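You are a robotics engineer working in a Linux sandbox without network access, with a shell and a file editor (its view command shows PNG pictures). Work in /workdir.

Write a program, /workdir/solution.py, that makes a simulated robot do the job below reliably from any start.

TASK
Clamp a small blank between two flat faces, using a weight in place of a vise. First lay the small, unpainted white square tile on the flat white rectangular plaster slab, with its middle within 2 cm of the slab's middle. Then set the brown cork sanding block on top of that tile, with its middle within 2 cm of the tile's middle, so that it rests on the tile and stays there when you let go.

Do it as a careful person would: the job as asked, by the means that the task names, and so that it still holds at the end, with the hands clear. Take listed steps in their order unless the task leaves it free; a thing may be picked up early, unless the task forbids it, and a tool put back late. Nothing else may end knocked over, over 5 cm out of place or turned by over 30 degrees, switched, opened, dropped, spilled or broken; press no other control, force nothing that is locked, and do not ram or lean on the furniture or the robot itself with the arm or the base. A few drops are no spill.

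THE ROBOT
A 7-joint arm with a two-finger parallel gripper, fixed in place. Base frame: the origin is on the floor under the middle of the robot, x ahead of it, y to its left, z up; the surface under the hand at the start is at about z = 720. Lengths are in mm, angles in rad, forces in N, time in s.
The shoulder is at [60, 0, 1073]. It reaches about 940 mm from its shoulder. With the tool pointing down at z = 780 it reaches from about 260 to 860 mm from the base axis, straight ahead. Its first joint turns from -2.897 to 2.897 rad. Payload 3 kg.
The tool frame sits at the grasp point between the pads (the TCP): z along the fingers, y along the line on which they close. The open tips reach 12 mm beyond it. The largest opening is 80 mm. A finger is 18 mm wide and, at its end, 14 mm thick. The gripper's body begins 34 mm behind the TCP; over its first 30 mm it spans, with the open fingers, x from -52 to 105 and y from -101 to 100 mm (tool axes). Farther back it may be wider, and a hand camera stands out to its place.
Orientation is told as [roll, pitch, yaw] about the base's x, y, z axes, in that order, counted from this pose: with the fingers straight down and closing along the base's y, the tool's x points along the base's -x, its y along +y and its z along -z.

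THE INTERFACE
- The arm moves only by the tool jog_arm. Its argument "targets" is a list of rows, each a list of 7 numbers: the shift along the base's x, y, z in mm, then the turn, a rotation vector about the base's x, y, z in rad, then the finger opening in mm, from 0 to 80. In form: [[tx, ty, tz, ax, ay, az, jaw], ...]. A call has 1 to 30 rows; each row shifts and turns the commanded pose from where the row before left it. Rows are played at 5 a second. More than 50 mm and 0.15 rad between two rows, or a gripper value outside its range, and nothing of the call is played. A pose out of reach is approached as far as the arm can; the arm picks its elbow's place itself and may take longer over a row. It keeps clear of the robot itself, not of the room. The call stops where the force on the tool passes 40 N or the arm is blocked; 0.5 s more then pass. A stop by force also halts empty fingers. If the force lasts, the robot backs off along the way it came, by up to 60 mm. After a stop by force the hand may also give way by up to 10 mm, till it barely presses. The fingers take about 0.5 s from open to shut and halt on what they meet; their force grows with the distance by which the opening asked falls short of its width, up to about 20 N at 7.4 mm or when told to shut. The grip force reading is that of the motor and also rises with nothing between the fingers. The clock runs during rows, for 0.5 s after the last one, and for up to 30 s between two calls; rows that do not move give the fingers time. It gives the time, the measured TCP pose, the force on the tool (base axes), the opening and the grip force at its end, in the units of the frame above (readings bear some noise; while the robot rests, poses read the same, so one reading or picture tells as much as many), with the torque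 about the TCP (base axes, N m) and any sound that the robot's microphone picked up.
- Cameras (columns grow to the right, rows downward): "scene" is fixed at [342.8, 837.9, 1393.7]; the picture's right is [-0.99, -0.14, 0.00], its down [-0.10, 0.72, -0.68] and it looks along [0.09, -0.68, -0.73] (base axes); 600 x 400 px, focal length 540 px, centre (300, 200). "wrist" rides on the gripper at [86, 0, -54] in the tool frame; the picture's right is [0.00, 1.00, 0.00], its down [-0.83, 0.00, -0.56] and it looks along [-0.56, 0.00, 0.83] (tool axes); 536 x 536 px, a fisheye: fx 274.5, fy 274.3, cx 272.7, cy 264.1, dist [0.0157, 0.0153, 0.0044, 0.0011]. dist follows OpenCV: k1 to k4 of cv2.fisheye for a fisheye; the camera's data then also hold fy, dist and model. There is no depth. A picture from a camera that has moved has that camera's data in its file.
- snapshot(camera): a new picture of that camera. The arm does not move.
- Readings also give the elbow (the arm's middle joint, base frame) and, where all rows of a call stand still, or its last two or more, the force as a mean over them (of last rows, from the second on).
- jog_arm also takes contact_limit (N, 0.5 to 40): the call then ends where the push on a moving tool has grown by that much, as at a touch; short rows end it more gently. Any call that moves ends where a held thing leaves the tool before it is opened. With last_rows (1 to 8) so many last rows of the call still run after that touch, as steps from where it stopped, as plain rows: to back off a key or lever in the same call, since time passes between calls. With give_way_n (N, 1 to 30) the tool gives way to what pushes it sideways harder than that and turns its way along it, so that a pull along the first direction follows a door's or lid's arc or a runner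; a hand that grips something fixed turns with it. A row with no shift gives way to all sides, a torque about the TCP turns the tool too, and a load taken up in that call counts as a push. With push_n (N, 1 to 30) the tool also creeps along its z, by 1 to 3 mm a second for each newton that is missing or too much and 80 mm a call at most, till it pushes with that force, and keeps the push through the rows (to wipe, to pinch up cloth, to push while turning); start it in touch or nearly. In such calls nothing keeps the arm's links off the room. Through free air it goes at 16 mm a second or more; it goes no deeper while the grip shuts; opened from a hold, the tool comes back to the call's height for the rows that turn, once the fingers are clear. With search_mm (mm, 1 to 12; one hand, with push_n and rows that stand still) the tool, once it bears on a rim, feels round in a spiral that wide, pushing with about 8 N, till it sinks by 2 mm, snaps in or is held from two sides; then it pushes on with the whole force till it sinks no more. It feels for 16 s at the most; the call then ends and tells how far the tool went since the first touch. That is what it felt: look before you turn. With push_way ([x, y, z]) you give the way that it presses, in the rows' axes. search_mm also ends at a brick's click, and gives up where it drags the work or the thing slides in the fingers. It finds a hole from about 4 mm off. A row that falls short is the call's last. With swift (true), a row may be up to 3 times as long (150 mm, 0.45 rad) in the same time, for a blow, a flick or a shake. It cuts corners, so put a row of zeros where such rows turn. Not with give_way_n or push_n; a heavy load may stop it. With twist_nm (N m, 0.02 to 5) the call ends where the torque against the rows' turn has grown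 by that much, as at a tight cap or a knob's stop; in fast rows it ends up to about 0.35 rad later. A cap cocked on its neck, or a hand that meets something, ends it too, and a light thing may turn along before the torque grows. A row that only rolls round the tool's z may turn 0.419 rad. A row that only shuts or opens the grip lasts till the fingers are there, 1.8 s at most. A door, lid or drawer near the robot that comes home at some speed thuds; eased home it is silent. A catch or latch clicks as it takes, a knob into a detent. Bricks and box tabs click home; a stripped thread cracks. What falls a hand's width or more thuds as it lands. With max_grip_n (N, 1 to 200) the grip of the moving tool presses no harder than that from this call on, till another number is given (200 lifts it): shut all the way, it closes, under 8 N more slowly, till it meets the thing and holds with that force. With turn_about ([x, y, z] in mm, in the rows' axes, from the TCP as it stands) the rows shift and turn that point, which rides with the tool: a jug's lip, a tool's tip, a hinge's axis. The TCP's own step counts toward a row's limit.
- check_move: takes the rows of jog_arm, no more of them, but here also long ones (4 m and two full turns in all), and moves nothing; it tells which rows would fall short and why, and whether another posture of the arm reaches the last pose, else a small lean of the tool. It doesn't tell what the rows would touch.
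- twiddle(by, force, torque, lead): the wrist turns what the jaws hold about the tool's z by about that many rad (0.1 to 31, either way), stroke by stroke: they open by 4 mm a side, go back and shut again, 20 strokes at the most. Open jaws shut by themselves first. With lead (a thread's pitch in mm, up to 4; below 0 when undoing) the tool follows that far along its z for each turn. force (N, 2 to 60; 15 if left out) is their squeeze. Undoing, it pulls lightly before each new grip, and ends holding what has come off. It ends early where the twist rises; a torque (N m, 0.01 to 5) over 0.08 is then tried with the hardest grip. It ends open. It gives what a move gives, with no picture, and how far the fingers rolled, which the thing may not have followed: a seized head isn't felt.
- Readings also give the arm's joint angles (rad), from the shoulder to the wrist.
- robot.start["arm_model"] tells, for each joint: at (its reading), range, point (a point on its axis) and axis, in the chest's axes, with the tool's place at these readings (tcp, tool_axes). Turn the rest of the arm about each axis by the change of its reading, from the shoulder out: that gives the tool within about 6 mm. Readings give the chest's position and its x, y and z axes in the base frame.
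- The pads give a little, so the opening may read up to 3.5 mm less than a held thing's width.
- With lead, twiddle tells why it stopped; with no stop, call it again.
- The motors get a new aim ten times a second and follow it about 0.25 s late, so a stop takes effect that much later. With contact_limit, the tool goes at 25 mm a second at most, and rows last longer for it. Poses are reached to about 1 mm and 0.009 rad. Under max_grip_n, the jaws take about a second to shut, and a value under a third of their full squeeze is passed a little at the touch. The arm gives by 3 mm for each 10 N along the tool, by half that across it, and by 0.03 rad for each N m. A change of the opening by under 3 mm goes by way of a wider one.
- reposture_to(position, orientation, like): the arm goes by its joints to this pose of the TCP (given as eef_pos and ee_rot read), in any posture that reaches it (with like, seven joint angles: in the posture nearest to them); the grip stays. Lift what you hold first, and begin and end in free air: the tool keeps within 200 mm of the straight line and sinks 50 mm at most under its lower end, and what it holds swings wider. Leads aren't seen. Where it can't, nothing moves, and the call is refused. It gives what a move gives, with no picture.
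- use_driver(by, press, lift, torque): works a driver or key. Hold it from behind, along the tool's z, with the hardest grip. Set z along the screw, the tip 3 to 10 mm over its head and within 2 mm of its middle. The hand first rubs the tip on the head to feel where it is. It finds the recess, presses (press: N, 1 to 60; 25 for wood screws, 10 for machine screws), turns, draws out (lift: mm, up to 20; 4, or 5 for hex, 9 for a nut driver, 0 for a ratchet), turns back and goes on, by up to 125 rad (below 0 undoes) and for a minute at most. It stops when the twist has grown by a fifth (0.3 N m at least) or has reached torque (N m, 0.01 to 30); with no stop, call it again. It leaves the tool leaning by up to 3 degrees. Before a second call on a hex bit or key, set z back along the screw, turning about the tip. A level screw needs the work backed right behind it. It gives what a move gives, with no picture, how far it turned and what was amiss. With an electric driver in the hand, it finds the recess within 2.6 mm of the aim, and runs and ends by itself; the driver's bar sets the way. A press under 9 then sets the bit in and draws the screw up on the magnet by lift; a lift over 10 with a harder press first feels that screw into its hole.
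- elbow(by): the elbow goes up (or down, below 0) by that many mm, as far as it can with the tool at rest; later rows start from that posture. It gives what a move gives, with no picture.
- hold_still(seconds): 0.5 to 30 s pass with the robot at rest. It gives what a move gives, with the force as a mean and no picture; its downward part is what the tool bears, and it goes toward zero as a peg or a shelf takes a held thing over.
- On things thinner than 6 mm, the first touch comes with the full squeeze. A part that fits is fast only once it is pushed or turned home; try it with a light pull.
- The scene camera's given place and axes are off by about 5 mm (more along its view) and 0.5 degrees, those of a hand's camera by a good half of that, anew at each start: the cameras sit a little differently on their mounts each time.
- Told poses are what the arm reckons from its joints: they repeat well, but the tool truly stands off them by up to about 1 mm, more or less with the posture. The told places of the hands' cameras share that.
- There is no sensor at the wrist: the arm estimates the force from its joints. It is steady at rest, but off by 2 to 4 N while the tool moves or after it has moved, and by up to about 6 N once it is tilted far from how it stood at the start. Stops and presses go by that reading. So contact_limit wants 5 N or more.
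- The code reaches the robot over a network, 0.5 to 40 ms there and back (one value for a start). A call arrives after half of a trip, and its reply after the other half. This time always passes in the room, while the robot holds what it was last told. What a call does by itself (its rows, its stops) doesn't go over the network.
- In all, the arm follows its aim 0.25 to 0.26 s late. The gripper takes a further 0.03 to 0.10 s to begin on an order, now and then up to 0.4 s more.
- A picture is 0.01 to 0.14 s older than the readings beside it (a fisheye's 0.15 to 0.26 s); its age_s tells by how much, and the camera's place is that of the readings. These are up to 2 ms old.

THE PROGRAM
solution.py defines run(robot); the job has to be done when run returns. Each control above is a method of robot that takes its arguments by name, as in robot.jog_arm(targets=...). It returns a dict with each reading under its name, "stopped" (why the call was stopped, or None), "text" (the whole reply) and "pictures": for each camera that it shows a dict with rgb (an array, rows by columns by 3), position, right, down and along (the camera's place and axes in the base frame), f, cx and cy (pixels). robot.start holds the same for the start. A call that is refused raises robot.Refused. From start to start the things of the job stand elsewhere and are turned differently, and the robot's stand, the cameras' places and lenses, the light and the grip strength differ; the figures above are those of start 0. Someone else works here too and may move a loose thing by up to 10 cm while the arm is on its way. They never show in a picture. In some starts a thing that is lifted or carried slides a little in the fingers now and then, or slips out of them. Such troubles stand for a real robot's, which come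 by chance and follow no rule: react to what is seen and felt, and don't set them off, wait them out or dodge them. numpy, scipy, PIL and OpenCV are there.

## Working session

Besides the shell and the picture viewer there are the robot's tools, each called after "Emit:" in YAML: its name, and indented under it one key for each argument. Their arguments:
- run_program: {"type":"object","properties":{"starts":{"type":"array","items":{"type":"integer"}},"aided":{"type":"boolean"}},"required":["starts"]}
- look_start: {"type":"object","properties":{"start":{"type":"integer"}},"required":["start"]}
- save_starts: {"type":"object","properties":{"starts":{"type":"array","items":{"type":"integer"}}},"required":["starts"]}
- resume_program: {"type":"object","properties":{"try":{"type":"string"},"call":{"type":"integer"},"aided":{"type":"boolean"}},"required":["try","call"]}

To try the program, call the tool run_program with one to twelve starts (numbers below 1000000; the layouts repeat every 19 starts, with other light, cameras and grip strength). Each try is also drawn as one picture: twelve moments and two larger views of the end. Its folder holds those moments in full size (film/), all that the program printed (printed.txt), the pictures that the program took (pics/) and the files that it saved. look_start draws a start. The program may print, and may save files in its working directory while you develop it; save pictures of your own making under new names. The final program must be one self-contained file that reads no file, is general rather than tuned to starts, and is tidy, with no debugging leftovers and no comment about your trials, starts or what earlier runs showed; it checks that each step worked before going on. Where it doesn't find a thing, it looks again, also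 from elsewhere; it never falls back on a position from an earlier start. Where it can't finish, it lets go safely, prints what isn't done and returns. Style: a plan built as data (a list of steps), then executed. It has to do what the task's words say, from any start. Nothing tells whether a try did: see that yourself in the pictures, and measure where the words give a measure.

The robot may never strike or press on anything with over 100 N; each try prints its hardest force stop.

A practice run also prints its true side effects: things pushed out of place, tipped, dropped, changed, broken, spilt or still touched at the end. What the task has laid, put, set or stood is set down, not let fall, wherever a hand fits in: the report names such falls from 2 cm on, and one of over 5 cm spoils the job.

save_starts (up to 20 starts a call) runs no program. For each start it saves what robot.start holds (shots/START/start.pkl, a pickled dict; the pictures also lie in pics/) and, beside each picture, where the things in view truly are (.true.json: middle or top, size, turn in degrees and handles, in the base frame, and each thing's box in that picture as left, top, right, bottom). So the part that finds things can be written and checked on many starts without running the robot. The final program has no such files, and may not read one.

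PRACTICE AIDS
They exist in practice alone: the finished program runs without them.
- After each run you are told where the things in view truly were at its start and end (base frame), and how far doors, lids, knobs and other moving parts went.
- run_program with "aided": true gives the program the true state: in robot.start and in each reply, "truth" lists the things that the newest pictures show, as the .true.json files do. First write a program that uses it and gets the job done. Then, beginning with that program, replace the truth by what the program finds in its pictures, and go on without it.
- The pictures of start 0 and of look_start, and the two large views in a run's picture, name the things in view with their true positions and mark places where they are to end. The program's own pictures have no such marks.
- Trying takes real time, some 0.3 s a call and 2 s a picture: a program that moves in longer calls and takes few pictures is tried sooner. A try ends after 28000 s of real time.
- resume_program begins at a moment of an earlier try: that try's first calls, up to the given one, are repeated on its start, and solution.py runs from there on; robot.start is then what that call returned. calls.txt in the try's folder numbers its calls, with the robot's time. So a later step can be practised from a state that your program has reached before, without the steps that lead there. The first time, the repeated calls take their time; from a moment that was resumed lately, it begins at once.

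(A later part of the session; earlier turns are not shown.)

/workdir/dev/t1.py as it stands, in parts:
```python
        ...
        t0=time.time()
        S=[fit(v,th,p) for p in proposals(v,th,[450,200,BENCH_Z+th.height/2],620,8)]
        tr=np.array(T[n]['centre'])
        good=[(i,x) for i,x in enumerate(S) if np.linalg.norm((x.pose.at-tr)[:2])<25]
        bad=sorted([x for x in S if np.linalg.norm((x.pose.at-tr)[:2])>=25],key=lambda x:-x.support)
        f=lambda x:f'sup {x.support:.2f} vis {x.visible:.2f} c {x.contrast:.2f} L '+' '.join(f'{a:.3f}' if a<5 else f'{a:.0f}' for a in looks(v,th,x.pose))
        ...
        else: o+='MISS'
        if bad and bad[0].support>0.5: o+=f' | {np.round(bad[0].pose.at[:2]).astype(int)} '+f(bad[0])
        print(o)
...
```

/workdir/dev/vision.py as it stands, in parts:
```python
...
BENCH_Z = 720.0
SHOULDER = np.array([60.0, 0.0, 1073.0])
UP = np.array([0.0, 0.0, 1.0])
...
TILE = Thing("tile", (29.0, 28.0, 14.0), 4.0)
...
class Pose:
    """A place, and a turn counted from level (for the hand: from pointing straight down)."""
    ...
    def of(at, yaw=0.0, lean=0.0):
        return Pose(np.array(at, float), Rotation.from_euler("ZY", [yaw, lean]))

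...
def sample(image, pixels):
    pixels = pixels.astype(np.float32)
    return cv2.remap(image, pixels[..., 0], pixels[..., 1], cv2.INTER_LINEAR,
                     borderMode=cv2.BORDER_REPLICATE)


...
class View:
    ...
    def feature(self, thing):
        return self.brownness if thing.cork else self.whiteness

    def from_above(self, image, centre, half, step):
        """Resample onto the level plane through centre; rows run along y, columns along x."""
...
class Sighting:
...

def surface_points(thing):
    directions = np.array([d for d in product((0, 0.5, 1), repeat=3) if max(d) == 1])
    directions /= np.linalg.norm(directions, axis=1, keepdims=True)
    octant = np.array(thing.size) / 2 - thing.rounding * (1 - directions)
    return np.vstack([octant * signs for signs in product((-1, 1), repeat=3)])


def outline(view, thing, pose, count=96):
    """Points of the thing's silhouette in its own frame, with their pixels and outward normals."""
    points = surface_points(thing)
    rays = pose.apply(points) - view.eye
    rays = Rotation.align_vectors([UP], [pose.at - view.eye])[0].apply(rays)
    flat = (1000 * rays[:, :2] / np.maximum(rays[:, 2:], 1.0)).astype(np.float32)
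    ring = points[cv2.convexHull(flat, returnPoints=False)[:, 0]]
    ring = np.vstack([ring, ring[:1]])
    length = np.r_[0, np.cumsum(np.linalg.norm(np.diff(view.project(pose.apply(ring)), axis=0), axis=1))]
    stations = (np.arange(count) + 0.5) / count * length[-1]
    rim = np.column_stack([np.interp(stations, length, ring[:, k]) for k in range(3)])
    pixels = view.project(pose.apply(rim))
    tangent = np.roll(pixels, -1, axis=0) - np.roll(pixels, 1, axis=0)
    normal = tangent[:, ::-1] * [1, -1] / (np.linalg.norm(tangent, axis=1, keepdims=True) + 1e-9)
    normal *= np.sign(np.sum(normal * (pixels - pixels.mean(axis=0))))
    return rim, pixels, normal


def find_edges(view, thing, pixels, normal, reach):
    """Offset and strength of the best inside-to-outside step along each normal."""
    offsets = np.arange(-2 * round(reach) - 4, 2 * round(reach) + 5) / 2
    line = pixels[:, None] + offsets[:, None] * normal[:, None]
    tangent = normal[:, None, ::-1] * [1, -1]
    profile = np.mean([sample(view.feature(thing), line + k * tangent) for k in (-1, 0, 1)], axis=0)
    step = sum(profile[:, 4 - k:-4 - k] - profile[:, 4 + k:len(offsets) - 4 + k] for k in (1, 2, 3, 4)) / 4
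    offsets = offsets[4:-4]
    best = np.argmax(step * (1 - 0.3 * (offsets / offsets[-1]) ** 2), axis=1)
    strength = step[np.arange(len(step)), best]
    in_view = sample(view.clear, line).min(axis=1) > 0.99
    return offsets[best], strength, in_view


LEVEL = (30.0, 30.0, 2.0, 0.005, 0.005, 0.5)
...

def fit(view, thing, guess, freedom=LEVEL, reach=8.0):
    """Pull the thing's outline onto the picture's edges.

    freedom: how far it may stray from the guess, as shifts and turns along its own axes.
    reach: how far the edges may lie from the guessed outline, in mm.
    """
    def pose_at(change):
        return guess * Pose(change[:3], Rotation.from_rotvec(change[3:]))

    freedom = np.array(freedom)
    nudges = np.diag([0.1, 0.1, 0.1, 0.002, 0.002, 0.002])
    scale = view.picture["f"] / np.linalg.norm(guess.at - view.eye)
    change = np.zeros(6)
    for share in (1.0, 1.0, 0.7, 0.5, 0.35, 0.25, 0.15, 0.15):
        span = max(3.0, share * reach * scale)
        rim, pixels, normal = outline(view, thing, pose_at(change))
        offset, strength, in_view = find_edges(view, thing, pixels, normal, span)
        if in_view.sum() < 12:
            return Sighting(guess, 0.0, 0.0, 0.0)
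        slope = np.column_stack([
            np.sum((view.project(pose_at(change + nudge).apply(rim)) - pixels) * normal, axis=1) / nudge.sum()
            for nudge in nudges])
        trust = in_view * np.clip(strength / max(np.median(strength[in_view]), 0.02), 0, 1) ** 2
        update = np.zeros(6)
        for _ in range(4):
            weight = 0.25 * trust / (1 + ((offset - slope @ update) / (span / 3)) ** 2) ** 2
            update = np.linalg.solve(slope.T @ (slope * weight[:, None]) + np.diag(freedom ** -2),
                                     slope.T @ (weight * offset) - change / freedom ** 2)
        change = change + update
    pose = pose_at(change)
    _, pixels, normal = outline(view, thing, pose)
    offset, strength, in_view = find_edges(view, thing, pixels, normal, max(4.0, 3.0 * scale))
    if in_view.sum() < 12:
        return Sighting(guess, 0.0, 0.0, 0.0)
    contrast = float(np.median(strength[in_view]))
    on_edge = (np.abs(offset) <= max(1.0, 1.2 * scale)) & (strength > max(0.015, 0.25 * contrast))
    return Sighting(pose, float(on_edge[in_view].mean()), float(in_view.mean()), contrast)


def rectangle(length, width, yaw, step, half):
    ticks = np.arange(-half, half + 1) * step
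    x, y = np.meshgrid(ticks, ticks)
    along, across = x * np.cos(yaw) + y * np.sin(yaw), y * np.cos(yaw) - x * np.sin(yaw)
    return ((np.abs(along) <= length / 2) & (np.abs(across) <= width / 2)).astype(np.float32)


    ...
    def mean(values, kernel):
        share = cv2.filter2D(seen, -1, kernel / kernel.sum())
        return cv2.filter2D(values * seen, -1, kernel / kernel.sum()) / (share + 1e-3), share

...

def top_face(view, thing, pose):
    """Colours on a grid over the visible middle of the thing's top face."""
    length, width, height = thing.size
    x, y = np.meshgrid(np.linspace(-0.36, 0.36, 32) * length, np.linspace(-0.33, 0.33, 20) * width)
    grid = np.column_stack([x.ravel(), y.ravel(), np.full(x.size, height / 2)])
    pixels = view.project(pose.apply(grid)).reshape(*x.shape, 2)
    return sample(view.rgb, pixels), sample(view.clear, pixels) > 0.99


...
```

View /workdir/dev/a.png

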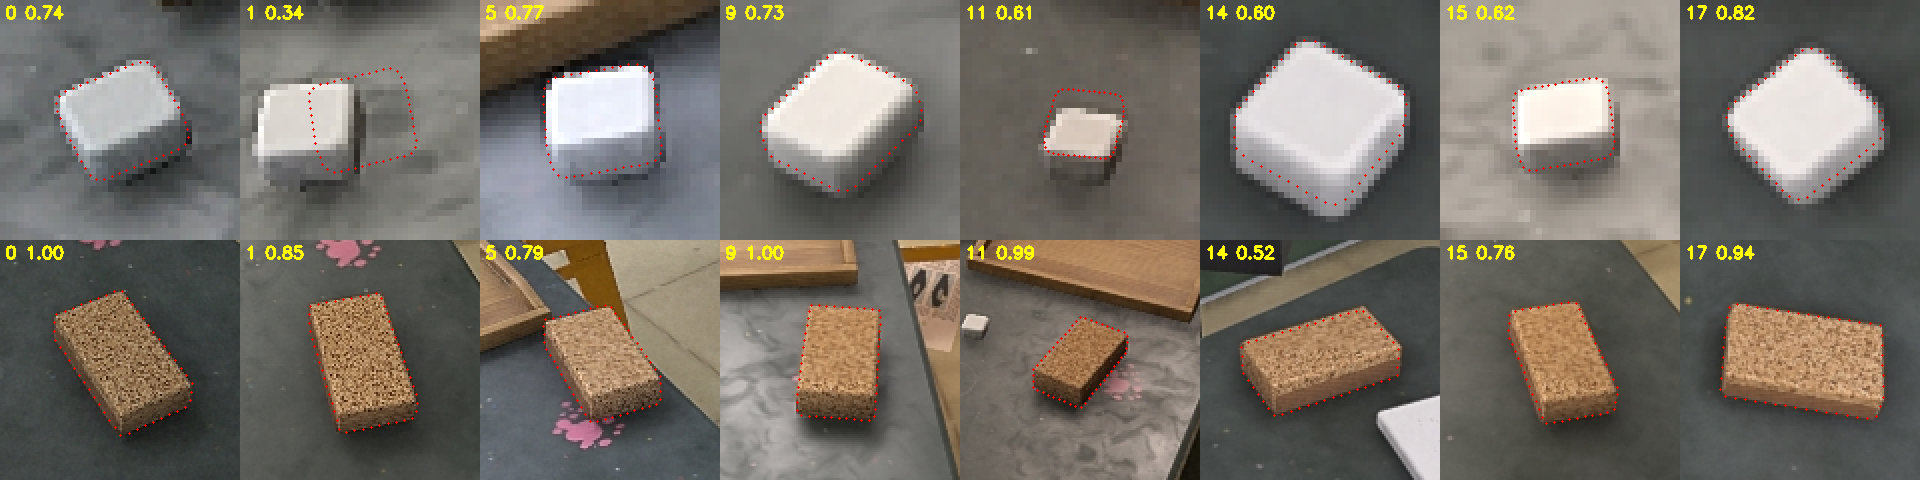

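```bash
cd /workdir; python3 - <<'E'
import re
s=open('dev/vision.py').read()
a=s.index('def surface_points'); b=s.index('def outline')
s=s[:a]+'''def surface_points(thing):
    """Points on the rounded corners; white sides fade into shadow, so there only the top counts."""
    directions = np.array([d for d in product((0, 0.5, 1), repeat=3) if max(d) == 1])
    directions /= np.linalg.norm(directions, axis=1, keepdims=True)
    octant = np.array(thing.size) / 2 - thing.rounding * (1 - directions)
    levels = (-1, 1) if thing.cork else (1,)
    return np.vstack([octant * signs for signs in product((-1, 1), (-1, 1), levels)])


'''+s[b:]
a=s.index('def find_edges'); b=s.index('LEVEL =')
s=s[:a]+'''def edge_steps(view, thing, pixels, normal, span):
    """How sharply the picture steps from the thing's colour to another, along each normal."""
    offsets = np.arange(-2 * round(span) - 4, 2 * round(span) + 5) / 2
    line = pixels[:, None] + offsets[:, None] * normal[:, None]
    tangent = normal[:, None, ::-1] * [1, -1]
    profile = np.mean([sample(view.feature(thing), line + k * tangent) for k in (-1, 0, 1)], axis=0)
    end = len(offsets) - 4
    steps = np.mean([profile[:, 4 - k:end - k] - profile[:, 4 + k:end + k] for k in range(1, 5)], axis=0)
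    return offsets[4:end], steps, sample(view.clear, line).min(axis=1) > 0.99


'''+s[b:]
s=s.replace('''        offset, strength, in_view = find_edges(view, thing, pixels, normal, span)
''','''        offsets, steps, in_view = edge_steps(view, thing, pixels, normal, span)
        offset = offsets[np.argmax(steps * (1 - 0.3 * (offsets / offsets[-1]) ** 2), axis=1)]
        strength = steps.max(axis=1)
''')
s=s.replace('''    offset, strength, in_view = find_edges(view, thing, pixels, normal, max(4.0, 3.0 * scale))
''','''    offsets, steps, in_view = edge_steps(view, thing, pixels, normal, max(4.0, 4.0 * scale))
    strength = steps[:, np.abs(offsets) <= max(1.0, 1.2 * scale)].max(axis=1)
''')
s=s.replace('''    on_edge = (np.abs(offset) <= max(1.0, 1.2 * scale)) & (strength > max(0.015, 0.25 * contrast))
''','''    on_edge = strength > np.maximum(0.6 * steps.max(axis=1), max(0.015, 0.2 * contrast))
''')
a=s.index('def rectangle'); b=s.index('def top_face')
s=s[:a]+'''def patch(size, middle, yaw, step, radius):
    """Averaging kernel over a turned rectangle."""
    ticks = np.arange(-radius, radius + 1) * step
    x, y = np.meshgrid(ticks, ticks)
    along, across = x * np.cos(yaw) + y * np.sin(yaw), y * np.cos(yaw) - x * np.sin(yaw)
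    kernel = (np.abs(along - middle[0]) <= size[0] / 2) & (np.abs(across - middle[1]) <= size[1] / 2)
    return kernel.astype(np.float32) / kernel.sum()


def proposals(view, thing, centre, half, count):
    """Level poses within half of centre where a patch of the thing's size and colour stands out."""
    length, width, height = thing.size
    step, gap = (2.0, 5.0) if thing is TILE else (3.0, 14.0)
    rise = UP * (0.0 if thing.cork else height / 2)
    image, seen, points = view.from_above(view.feature(thing), centre + rise, half + length, step)
    image = np.where(seen, image, np.percentile(view.feature(thing)[view.clear > 0], 25)).astype(np.float32)
    radius = int((np.hypot(length, width) / 2 + gap) / step) + 2
    sides = [((6, width), (k * (length / 2 + gap), 0)) for k in (-1, 1)]
    sides += [((length, 6), (0, k * (width / 2 + gap))) for k in (-1, 1)]
    yaws = np.arange(0, np.pi / 2 if thing is TILE else np.pi, np.pi / 16)
    scores = []
    for yaw in yaws:
        inner = patch((length - 4, width - 4), (0, 0), yaw, step, radius)
        inside = cv2.filter2D(image, -1, inner)
        spread = np.sqrt(np.maximum(cv2.filter2D(image ** 2, -1, inner) - inside ** 2, 0))
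        around = np.sort([cv2.filter2D(image, -1, patch(*side, yaw, step, radius)) for side in sides], axis=0)
        scores.append(inside - 0.7 * spread - np.tensordot([0.1, 0.1, 0.4, 0.4], around, 1))
    score, best_yaw = np.max(scores, axis=0), yaws[np.argmax(scores, axis=0)]
    distance = np.linalg.norm(points[..., :2] - SHOULDER[:2], axis=2)
    score[(distance < 200) | (distance > 930) | (np.abs(points - centre).max(axis=2) > half)] = -1
    found = []
    while len(found) < count and score.max() > 0:
        cell = np.unravel_index(score.argmax(), score.shape)
        found.append(Pose.of(points[cell] - rise, best_yaw[cell]))
        score[np.linalg.norm(points - points[cell], axis=2) < 0.7 * width] = -1
    return found


'''+s[b:]
open('dev/vision.py','w').write(s)
s=open('dev/t1.py').read()
s=s.replace("S=[fit(v,th,p) for p in proposals(v,th,[450,200,BENCH_Z+th.height/2],620,8)]","S=[fit(v,th,p,reach=th.size[1]/4) for p in proposals(v,th,np.array([450,200,BENCH_Z+th.height/2]),620,8)]")
s=s.replace("bad[0].support>0.5","bad[0].support>0.7").replace("if np.linalg.norm((x.pose.at-tr)[:2])>=25]","if np.linalg.norm((x.pose.at-tr)[:2])>=25 and x.visible>0.5]")
open('dev/t1.py','w').write(s)
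E
python3 dev/t1.py scene $(seq 0 18)
```

```text
 0 tile  #1 e [ 7 -1  0] -2 sup 1.00 vis 1.00 c 0.49 L -0.008 0.005 195 0.002 0.017 | [773 -11] sup 0.71 vis 1.00 c 0.33 L 0.159 0.058 149 0.002 0.055
 0 slab  #0 e [1 6 0] -0 sup 0.70 vis 1.00 c 0.71 L -0.011 0.005 189 0.005 0.019 | [ 710 -358] sup 0.72 vis 0.71 c 0.07 L -0.064 -0.017 194 0.005 0.091
 0 block #0 e [3 2 1] 1 sup 1.00 vis 1.00 c 0.52 L 0.283 0.011 114 0.051 0.162 | [819 385] sup 0.74 vis 0.75 c 0.57 L 0.273 -0.008 92 0.010 0.125
 1 tile  #1 e [21 -1  0] 4 sup 1.00 vis 1.00 c 0.44 L 0.026 0.002 215 0.002 0.015 | [ 548 -191] sup 0.84 vis 1.00 c 1.07 L 0.222 0.069 128 0.004 0.051
 1 slab  #0 e [8 4 0] 0 sup 0.79 vis 1.00 c 0.64 L 0.026 0.003 209 0.004 0.011
 1 block #0 e [11 -2  1] 3 sup 1.00 vis 1.00 c 0.52 L 0.318 0.004 125 0.054 0.173
 2 tile  #0 e [1 1 0] -2 sup 0.95 vis 1.00 c 0.80 L 0.020 0.004 220 0.002 0.014 | [212 732] sup 0.84 vis 1.00 c 0.67 L -0.013 -0.006 124 0.021 0.643
 2 slab  #0 e [1 0 0] 0 sup 0.75 vis 0.91 c 0.88 L 0.014 0.003 234 0.003 0.016
 2 block #0 e [2 1 1] 0 sup 1.00 vis 1.00 c 0.51 L 0.299 0.005 147 0.051 0.157 | [530 539] sup 0.74 vis 0.96 c 0.04 L 0.161 0.051 142 0.005 0.095
 3 tile  #0 e [4 0 0] -3 sup 0.75 vis 1.00 c 0.51 L -0.028 0.005 212 0.002 0.017 | [198 211] sup 0.74 vis 1.00 c 0.07 L 0.107 0.074 129 0.004 0.069
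 3 slab  #0 e [ 4 -3  0] -1 sup 1.00 vis 1.00 c 0.60 L -0.027 0.004 226 0.003 0.012
 3 block #0 e [1 1 0] -0 sup 1.00 vis 1.00 c 0.56 L 0.245 0.019 140 0.029 0.109
 4 tile  #1 e [  5 -14   0] 0 sup 1.00 vis 1.00 c 0.53 L -0.009 0.006 211 0.002 0.016 | [440 -47] sup 0.85 vis 1.00 c 1.05 L 0.151 0.063 149 0.003 0.077
 4 slab  #0 e [  6 -11   0] 0 sup 1.00 vis 1.00 c 0.40 L -0.010 0.006 213 0.003 0.012 | [934 361] sup 0.74 vis 0.99 c 0.57 L -0.000 0.012 178 0.018 0.240
 4 block #0 e [ 4 -9  0] -0 sup 1.00 vis 1.00 c 0.53 L 0.274 0.017 128 0.040 0.132
 5 tile  #1 e [5 8 0] 3 sup 1.00 vis 1.00 c 0.60 L -0.027 -0.015 240 0.003 0.018 | [501 -52] sup 0.76 vis 1.00 c 0.95 L 0.122 0.033 158 0.013 0.277
 5 slab  #0 e [ 4 15  0] -1 sup 0.75 vis 1.00 c 0.70 L -0.034 -0.020 234 0.004 0.013
 5 block #4 e [ 5 14  0] 0 sup 0.81 vis 1.00 c 0.45 L 0.243 -0.003 145 0.029 0.105
 6 tile  #0 e [-8 -7  0] -1 sup 0.92 vis 1.00 c 0.76 L 0.032 -0.005 245 0.001 0.010 | [547 617] sup 0.79 vis 1.00 c 0.06 L 0.016 -0.002 249 0.004 0.053
 6 slab  #0 e [-7 -5  1] -0 sup 0.70 vis 1.00 c 0.74 L 0.037 -0.014 242 0.003 0.009
 6 block #0 e [-8 -7  0] -1 sup 0.92 vis 1.00 c 0.42 L 0.320 -0.015 155 0.023 0.090 | [440 352] sup 0.74 vis 1.00 c 0.07 L 0.387 -0.027 113 0.021 0.228
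 7 tile  #0 e [ 2 -1  0] 1 sup 1.00 vis 1.00 c 0.75 L -0.022 0.001 227 0.002 0.015 | [901 -54] sup 0.80 vis 1.00 c 0.57 L 0.186 0.060 176 0.006 0.176
 7 slab  #0 e [1 5 1] 0 sup 1.00 vis 1.00 c 0.79 L -0.024 0.000 228 0.003 0.012 | [934 376] sup 0.87 vis 0.66 c 0.60 L -0.014 0.012 192 0.023 0.234
 7 block #0 e [1 3 1] -0 sup 1.00 vis 1.00 c 0.52 L 0.259 0.019 137 0.026 0.096
 8 tile  #0 e [-1 -9  0] 1 sup 1.00 vis 1.00 c 0.68 L 0.007 -0.012 190 0.003 0.022 | [-140  350] sup 0.88 vis 1.00 c 0.70 L 0.001 0.022 114 0.034 0.900
 8 slab  #0 e [ 5 -1  0] 0 sup 0.54 vis 1.00 c 0.56 L 0.006 -0.012 185 0.004 0.014
 8 block MISS | [ 297 -165] sup 0.76 vis 1.00 c 0.07 L 0.313 -0.010 97 0.021 0.726
 9 tile  #2 e [ 6 -2  0] 4 sup 0.97 vis 1.00 c 0.49 L 0.033 0.002 233 0.001 0.012 | [ 449 -168] sup 0.85 vis 1.00 c 0.87 L 0.266 0.037 142 0.019 0.438
 9 slab  #0 e [ 6 -1 -1] 0 sup 1.00 vis 1.00 c 0.52 L 0.033 -0.001 240 0.003 0.017
 9 block #0 e [ 4 -1  0] 0 sup 1.00 vis 1.00 c 0.50 L 0.321 -0.004 140 0.028 0.101
10 tile  #0 e [-1 -2  0] -2 sup 0.85 vis 1.00 c 0.69 L -0.023 0.016 220 0.002 0.015 | [648 136] sup 0.78 vis 1.00 c 0.14 L -0.044 0.026 130 0.007 0.098
10 slab  #0 e [ 3 -5  1] 1 sup 1.00 vis 1.00 c 0.66 L -0.022 0.015 223 0.003 0.018 | [347  63] sup 0.75 vis 1.00 c 0.05 L 0.121 0.082 126 0.007 0.087
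10 block #0 e [ 2 -6  0] -0 sup 1.00 vis 1.00 c 0.55 L 0.264 0.029 132 0.025 0.096
11 tile  #1 e [-10  15   0] 3 sup 1.00 vis 1.00 c 0.57 L 0.069 -0.007 201 0.004 0.055 | [796 539] sup 0.94 vis 1.00 c 0.21 L 0.044 -0.026 128 0.004 0.103
11 slab  #0 e [-10  12   0] -0 sup 1.00 vis 1.00 c 0.62 L 0.069 -0.009 201 0.003 0.016 | [905 384] sup 0.81 vis 1.00 c 0.60 L 0.074 -0.006 172 0.019 0.253
11 block #0 e [-11  16   0] 1 sup 1.00 vis 1.00 c 0.52 L 0.366 -0.024 116 0.026 0.091 | [870 488] sup 0.80 vis 1.00 c 0.52 L 0.337 -0.039 85 0.017 0.557
12 tile  #0 e [-6  2  0] -1 sup 0.93 vis 1.00 c 0.64 L -0.039 -0.003 212 0.002 0.026 | [194 219] sup 0.71 vis 1.00 c 0.11 L 0.117 0.059 122 0.002 0.018
12 slab  #0 e [-1 -4  0] 0 sup 0.78 vis 1.00 c 0.66 L -0.040 -0.005 215 0.004 0.020
12 block #0 e [-3  2  1] 1 sup 1.00 vis 1.00 c 0.50 L 0.246 0.016 128 0.037 0.123
13 tile  #0 e [3 5 0] -3 sup 0.80 vis 1.00 c 0.54 L -0.006 0.008 226 0.002 0.013 | [-29 484] sup 0.82 vis 1.00 c 0.13 L -0.030 -0.012 204 0.002 0.068
13 slab  #0 e [5 1 0] -0 sup 0.96 vis 1.00 c 0.73 L -0.008 0.007 224 0.003 0.012
13 block #0 e [2 3 0] -0 sup 1.00 vis 1.00 c 0.56 L 0.289 0.014 144 0.053 0.165 | [860 336] sup 0.70 vis 0.64 c 0.50 L 0.282 -0.001 116 0.008 0.039
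14 tile  #0 e [-17  -2   0] -1 sup 0.83 vis 1.00 c 0.84 L 0.008 -0.014 220 0.001 0.010 | [-127 -286] sup 0.89 vis 1.00 c 0.17 L -0.020 -0.023 208 0.003 0.069
14 slab  #0 e [-11   3   0] 0 sup 0.51 vis 1.00 c 0.46 L 0.006 -0.016 216 0.003 0.012 | [325 276] sup 0.83 vis 1.00 c 0.25 L 0.282 -0.010 135 0.036 0.137
14 block #1 e [-18  -5   0] 0 sup 0.96 vis 1.00 c 0.45 L 0.283 -0.010 135 0.029 0.110
15 tile  #2 e [ 9 -1  0] -1 sup 1.00 vis 1.00 c 0.38 L 0.041 0.002 244 0.001 0.032 | [497 -79] sup 1.00 vis 1.00 c 0.97 L 0.211 0.044 157 0.005 0.132
15 slab  #0 e [0 9 0] 1 sup 0.67 vis 1.00 c 0.40 L 0.031 0.007 249 0.002 0.010
15 block #0 e [ 2 -1  1] 3 sup 1.00 vis 1.00 c 0.46 L 0.337 -0.005 135 0.028 0.104
16 tile  #0 e [ 2 10  0] 1 sup 1.00 vis 1.00 c 0.76 L -0.026 -0.004 220 0.002 0.033
16 slab  #0 e [5 6 0] -1 sup 1.00 vis 1.00 c 0.65 L -0.028 -0.007 226 0.003 0.013 | [-96 826] sup 0.72 vis 0.60 c 0.11 L 0.102 0.056 157 0.008 0.439
16 block #0 e [2 7 1] -0 sup 1.00 vis 1.00 c 0.59 L 0.250 0.008 141 0.044 0.139
17 tile  #0 e [3 6 0] -2 sup 0.75 vis 1.00 c 0.63 L 0.019 -0.006 229 0.002 0.038
17 slab  #0 e [6 5 1] -0 sup 1.00 vis 1.00 c 0.82 L 0.017 -0.008 226 0.002 0.008 | [838  79] sup 0.73 vis 1.00 c 0.19 L 0.318 0.014 137 0.016 0.108
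17 block #0 e [6 2 1] 0 sup 1.00 vis 1.00 c 0.52 L 0.272 -0.010 146 0.038 0.128
18 tile  #0 e [ -2 -10   0] -0 sup 1.00 vis 1.00 c 0.73 L 0.017 -0.001 224 0.002 0.018
18 slab  #0 e [-4 -9  1] 1 sup 0.80 vis 1.00 c 0.88 L 0.014 -0.002 225 0.003 0.022 | [896 193] sup 0.71 vis 1.00 c 0.35 L 0.018 -0.006 200 0.026 0.396
18 block #0 e [-3 -8  0] 0 sup 0.78 vis 1.00 c 0.50 L 0.304 0.003 135 0.029 0.103 | [943 286] sup 0.70 vis 0.98 c 0.50 L 0.287 -0.018 121 0.003 0.024
1.1148154735565186
```

```bash
cd /workdir; python3 - <<'E'
s=open('dev/vision.py').read()
s=s.replace('''def surface_points(thing):
    """Points on the rounded corners; white sides fade into shadow, so there only the top counts."""''','''def surface_points(thing, levels):
    """Points on the rounded corners of the bottom (level -1) and the top (level 1)."""''')
s=s.replace("    levels = (-1, 1) if thing.cork else (1,)\n","")
s=s.replace("def outline(view, thing, pose, count=96):","def outline(view, points, pose, count=96):").replace("    points = surface_points(thing)\n","")
s=s.replace('def fit(view, thing, guess, freedom=LEVEL, reach=8.0):','def fit_outline(view, thing, points, guess, freedom, reach):')
s=s.replace("outline(view, thing, pose_at","outline(view, points, pose_at").replace("= outline(view, thing, pose)","= outline(view, points, pose)")
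s=s.replace('''def patch(''','''def fit(view, thing, guess, freedom=LEVEL, reach=8.0):
    """White sides may fade into shadow, so a white thing is also tried by its top alone."""
    choices = [(-1, 1)] if thing.cork else [(-1, 1), (1,)]
    fits = [fit_outline(view, thing, surface_points(thing, levels), guess, freedom, reach) for levels in choices]
    return max(fits, key=lambda seen: seen.support * (1 + 0.2 * seen.contrast))


def patch(''')
a=s.index("    step, gap = "); b=s.index("    radius = int((np.hypot")
s=s[:a]+'''    step, gap = (2.0, 5.0) if thing is TILE else (3.0, 8.0)
    likeness = view.brownness if thing.cork else view.whiteness - 0.6 * np.abs(view.brownness)
    image, seen, points = view.from_above(likeness, centre + UP * height / 2, half + length, step)
    if thing.cork:
        image = np.minimum(image, view.from_above(likeness, centre - UP * height / 2, half + length, step)[0])
    image = np.where(seen, image, np.percentile(likeness[view.clear > 0], 25)).astype(np.float32)
    points = points - UP * height / 2
'''+s[b:]
s=s.replace("points[cell] - rise","points[cell]")
open('dev/vision.py','w').write(s)
E
python3 dev/t1.py scene $(seq 0 18) | cut -c1-170
```

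```text
 0 tile  #1 e [ 7 -1  0] -2 sup 1.00 vis 1.00 c 0.49 L -0.008 0.005 195 0.002 0.017 | [735 -20] sup 0.73 vis 1.00 c 0.44 L 0.236 0.054 116 0.026 0.404
 0 slab  #0 e [4 2 0] -0 sup 1.00 vis 1.00 c 0.71 L -0.011 0.005 189 0.005 0.018 | [ 649 -243] sup 0.75 vis 1.00 c 0.05 L -0.066 -0.014 169 0.005 0.163
 0 block #0 e [3 2 1] 1 sup 1.00 vis 1.00 c 0.52 L 0.283 0.010 114 0.051 0.163 | [818 385] sup 0.74 vis 0.75 c 0.56 L 0.273 -0.008 92 0.010 0.123
 1 tile  #3 e [21 -1  0] 4 sup 1.00 vis 1.00 c 0.44 L 0.026 0.002 215 0.002 0.015 | [ 590 -365] sup 0.89 vis 1.00 c 0.51 L -0.035 -0.017 141 0.002 0.080
 1 slab  #0 e [13  2  1] 0 sup 1.00 vis 1.00 c 0.64 L 0.027 0.002 209 0.004 0.012
 1 block #0 e [11 -2  1] 2 sup 1.00 vis 1.00 c 0.52 L 0.317 0.003 124 0.053 0.169
 2 tile  #0 e [1 1 0] -2 sup 1.00 vis 1.00 c 0.78 L 0.020 0.004 220 0.002 0.015 | [229 529] sup 0.92 vis 1.00 c 0.52 L -0.007 0.001 198 0.002 0.082
 2 slab  #0 e [ 0  1 -1] 0 sup 1.00 vis 0.86 c 0.87 L 0.014 0.003 234 0.003 0.016
 2 block #0 e [2 1 1] 0 sup 1.00 vis 1.00 c 0.51 L 0.299 0.005 147 0.051 0.157 | [530 539] sup 0.74 vis 0.96 c 0.04 L 0.161 0.051 141 0.005 0.094
 3 tile  #0 e [0 1 0] -1 sup 1.00 vis 1.00 c 0.55 L -0.029 0.005 212 0.001 0.010 | [191 402] sup 0.77 vis 1.00 c 0.15 L -0.054 0.002 179 0.005 0.174
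 3 slab  #0 e [ 1 -1  0] -0 sup 1.00 vis 1.00 c 0.72 L -0.027 0.004 226 0.003 0.013
 3 block #0 e [1 1 0] -0 sup 1.00 vis 1.00 c 0.56 L 0.245 0.019 140 0.029 0.109
 4 tile  #1 e [  5 -14   0] 0 sup 1.00 vis 1.00 c 0.53 L -0.009 0.006 211 0.002 0.016 | [440 -47] sup 0.85 vis 1.00 c 1.05 L 0.151 0.063 149 0.003 0.077
 4 slab  #0 e [  6 -11   0] 0 sup 1.00 vis 1.00 c 0.40 L -0.010 0.006 213 0.003 0.012 | [940 358] sup 0.74 vis 0.93 c 0.55 L -0.006 0.010 186 0.020 0.234
 4 block #0 e [ 4 -9  0] -0 sup 1.00 vis 1.00 c 0.53 L 0.275 0.017 128 0.039 0.132
 5 tile  #1 e [5 8 0] -1 sup 1.00 vis 1.00 c 0.60 L -0.028 -0.015 240 0.002 0.021 | [501 -52] sup 0.76 vis 1.00 c 0.95 L 0.122 0.033 158 0.013 0.277
 5 slab  #0 e [ 6  8 -1] -0 sup 1.00 vis 1.00 c 0.79 L -0.033 -0.020 234 0.004 0.013 | [826  21] sup 0.83 vis 1.00 c 0.10 L 0.098 0.029 203 0.004 0.028
 5 block #0 e [ 5 14  0] 1 sup 0.82 vis 1.00 c 0.44 L 0.242 -0.003 145 0.030 0.104
 6 tile  #0 e [-8 -7  0] -1 sup 1.00 vis 1.00 c 0.75 L 0.032 -0.005 245 0.001 0.010 | [547 617] sup 0.79 vis 1.00 c 0.06 L 0.016 -0.002 249 0.004 0.053
 6 slab  #0 e [-9 -4  0] -0 sup 1.00 vis 1.00 c 0.74 L 0.037 -0.014 242 0.003 0.009
 6 block #0 e [-8 -7  0] -1 sup 0.92 vis 1.00 c 0.42 L 0.319 -0.015 155 0.023 0.089 | [440 352] sup 0.74 vis 1.00 c 0.07 L 0.386 -0.026 113 0.021 0.227
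 7 tile  #0 e [ 2 -1  0] 1 sup 1.00 vis 1.00 c 0.75 L -0.022 0.001 227 0.002 0.015 | [901 -54] sup 0.80 vis 1.00 c 0.57 L 0.186 0.060 176 0.006 0.176
 7 slab  #0 e [1 2 0] 0 sup 1.00 vis 1.00 c 0.80 L -0.024 0.000 228 0.003 0.012 | [940 371] sup 0.90 vis 0.64 c 0.61 L -0.016 0.012 200 0.022 0.209
 7 block #0 e [1 3 1] -0 sup 1.00 vis 1.00 c 0.52 L 0.259 0.019 137 0.026 0.096
 8 tile  #0 e [-1 -9  0] 1 sup 1.00 vis 1.00 c 0.68 L 0.007 -0.012 190 0.003 0.022 | [-139  296] sup 0.91 vis 1.00 c 0.67 L -0.004 0.027 102 0.029 0.863
 8 slab  #0 e [ 0 -3  2] 0 sup 1.00 vis 1.00 c 0.81 L 0.006 -0.012 185 0.004 0.014
 8 block #0 e [-4 -7  1] -4 sup 1.00 vis 1.00 c 0.45 L 0.307 -0.012 103 0.021 0.084 | [345 210] sup 0.72 vis 1.00 c 0.14 L 0.167 0.055 98 0.011 0.118
 9 tile  #2 e [ 6 -2  0] 4 sup 0.97 vis 1.00 c 0.49 L 0.033 0.002 233 0.001 0.012 | [452 -89] sup 0.97 vis 1.00 c 0.28 L 0.165 -0.024 160 0.011 0.077
 9 slab  #0 e [ 6 -1 -1] 0 sup 1.00 vis 1.00 c 0.52 L 0.033 -0.001 240 0.003 0.017 | [ 760 -119] sup 0.81 vis 1.00 c 0.23 L 0.173 0.043 197 0.003 0.032
 9 block #0 e [4 0 0] 0 sup 1.00 vis 1.00 c 0.50 L 0.321 -0.004 140 0.029 0.101 | [868 371] sup 0.70 vis 0.88 c 0.41 L 0.288 -0.025 100 0.021 0.820
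10 tile  #0 e [-1 -3  0] -5 sup 1.00 vis 1.00 c 0.60 L -0.023 0.016 221 0.002 0.015 | [651 144] sup 0.71 vis 1.00 c 0.08 L -0.059 0.020 129 0.008 0.221
10 slab  #0 e [ 3 -5  1] 1 sup 1.00 vis 1.00 c 0.66 L -0.022 0.015 223 0.003 0.019 | [347  63] sup 0.75 vis 1.00 c 0.05 L 0.121 0.081 126 0.007 0.087
10 block #0 e [ 2 -6  0] -0 sup 1.00 vis 1.00 c 0.55 L 0.264 0.029 132 0.025 0.095
11 tile  #2 e [-10  15   0] 3 sup 1.00 vis 1.00 c 0.57 L 0.069 -0.007 201 0.004 0.055 | [ 330 -129] sup 0.86 vis 1.00 c 0.20 L 0.215 -0.040 137 0.010 0.093
11 slab  #0 e [-10  12   0] -0 sup 1.00 vis 1.00 c 0.62 L 0.069 -0.009 201 0.003 0.016 | [905 384] sup 0.81 vis 1.00 c 0.60 L 0.074 -0.006 172 0.019 0.253
11 block #0 e [-11  16   0] 1 sup 1.00 vis 1.00 c 0.52 L 0.367 -0.024 116 0.026 0.091
12 tile  #0 e [-5  2  0] -6 sup 1.00 vis 1.00 c 0.61 L -0.039 -0.003 212 0.002 0.026
12 slab  #0 e [-6  1  0] 0 sup 1.00 vis 1.00 c 0.68 L -0.040 -0.005 215 0.004 0.020 | [  30 -295] sup 0.80 vis 0.64 c 0.24 L -0.059 -0.014 207 0.005 0.081
12 block #0 e [-3  2  1] 1 sup 1.00 vis 1.00 c 0.50 L 0.246 0.016 128 0.037 0.123
13 tile  #0 e [3 5 0] -2 sup 1.00 vis 1.00 c 0.55 L -0.006 0.008 226 0.002 0.013 | [-29 484] sup 0.82 vis 1.00 c 0.13 L -0.030 -0.012 204 0.002 0.065
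13 slab  #0 e [4 3 0] -0 sup 1.00 vis 1.00 c 0.73 L -0.008 0.007 224 0.003 0.012
13 block #0 e [2 3 0] -0 sup 1.00 vis 1.00 c 0.56 L 0.289 0.014 144 0.052 0.166 | [860 336] sup 0.70 vis 0.64 c 0.50 L 0.282 -0.001 116 0.008 0.039
14 tile  #0 e [-17  -2   0] -1 sup 0.83 vis 1.00 c 0.84 L 0.008 -0.014 220 0.001 0.010 | [-127 -286] sup 0.89 vis 1.00 c 0.17 L -0.020 -0.023 208 0.003 0.069
14 slab  #0 e [-16  -1   1] 1 sup 1.00 vis 1.00 c 0.77 L 0.006 -0.016 216 0.003 0.012
14 block #0 e [-18  -5   0] 0 sup 0.96 vis 1.00 c 0.45 L 0.283 -0.010 135 0.029 0.109 | [243 527] sup 0.73 vis 1.00 c 0.03 L 0.178 0.052 124 0.004 0.031
15 tile  #2 e [ 9 -1  0] -1 sup 1.00 vis 1.00 c 0.38 L 0.041 0.002 244 0.001 0.032 | [497 -79] sup 1.00 vis 1.00 c 0.97 L 0.211 0.044 157 0.005 0.132
15 slab  #0 e [6 4 0] 1 sup 0.99 vis 1.00 c 0.59 L 0.031 0.007 249 0.002 0.010
15 block #0 e [ 2 -1  1] 3 sup 1.00 vis 1.00 c 0.46 L 0.337 -0.005 135 0.028 0.103
16 tile  #0 e [ 2 10  0] 1 sup 1.00 vis 1.00 c 0.76 L -0.026 -0.004 220 0.002 0.033
16 slab  #0 e [ 3 10  0] -0 sup 1.00 vis 1.00 c 0.66 L -0.028 -0.007 226 0.003 0.013 | [ 53 460] sup 0.74 vis 1.00 c 0.05 L 0.107 0.066 154 0.004 0.033
16 block #0 e [2 7 1] -0 sup 1.00 vis 1.00 c 0.59 L 0.250 0.008 141 0.044 0.139
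17 tile  #0 e [ 1 -1  0] -1 sup 1.00 vis 1.00 c 0.76 L 0.020 -0.007 229 0.001 0.010
17 slab  #0 e [2 2 0] -0 sup 1.00 vis 1.00 c 0.84 L 0.017 -0.008 226 0.002 0.009 | [838  79] sup 0.74 vis 1.00 c 0.19 L 0.318 0.014 137 0.016 0.110
17 block #0 e [6 2 1] 0 sup 1.00 vis 1.00 c 0.52 L 0.273 -0.010 146 0.038 0.129 | [740 -88] sup 0.77 vis 1.00 c 0.10 L 0.337 0.014 120 0.032 0.432
18 tile  #0 e [ -2 -10   0] -0 sup 1.00 vis 1.00 c 0.73 L 0.017 -0.001 224 0.002 0.018 | [850   7] sup 0.86 vis 1.00 c 0.27 L 0.134 -0.019 164 0.017 0.377
18 slab  #0 e [-4 -8  1] 1 sup 1.00 vis 1.00 c 0.87 L 0.014 -0.002 225 0.003 0.022 | [802 100] sup 0.77 vis 1.00 c 0.18 L 0.284 0.010 133 0.011 0.080
18 block #0 e [-3 -8  0] 0 sup 0.78 vis 1.00 c 0.50 L 0.304 0.003 135 0.029 0.102 | [943 286] sup 0.71 vis 0.97 c 0.50 L 0.287 -0.018 121 0.003 0.024
1.3423588275909424
```

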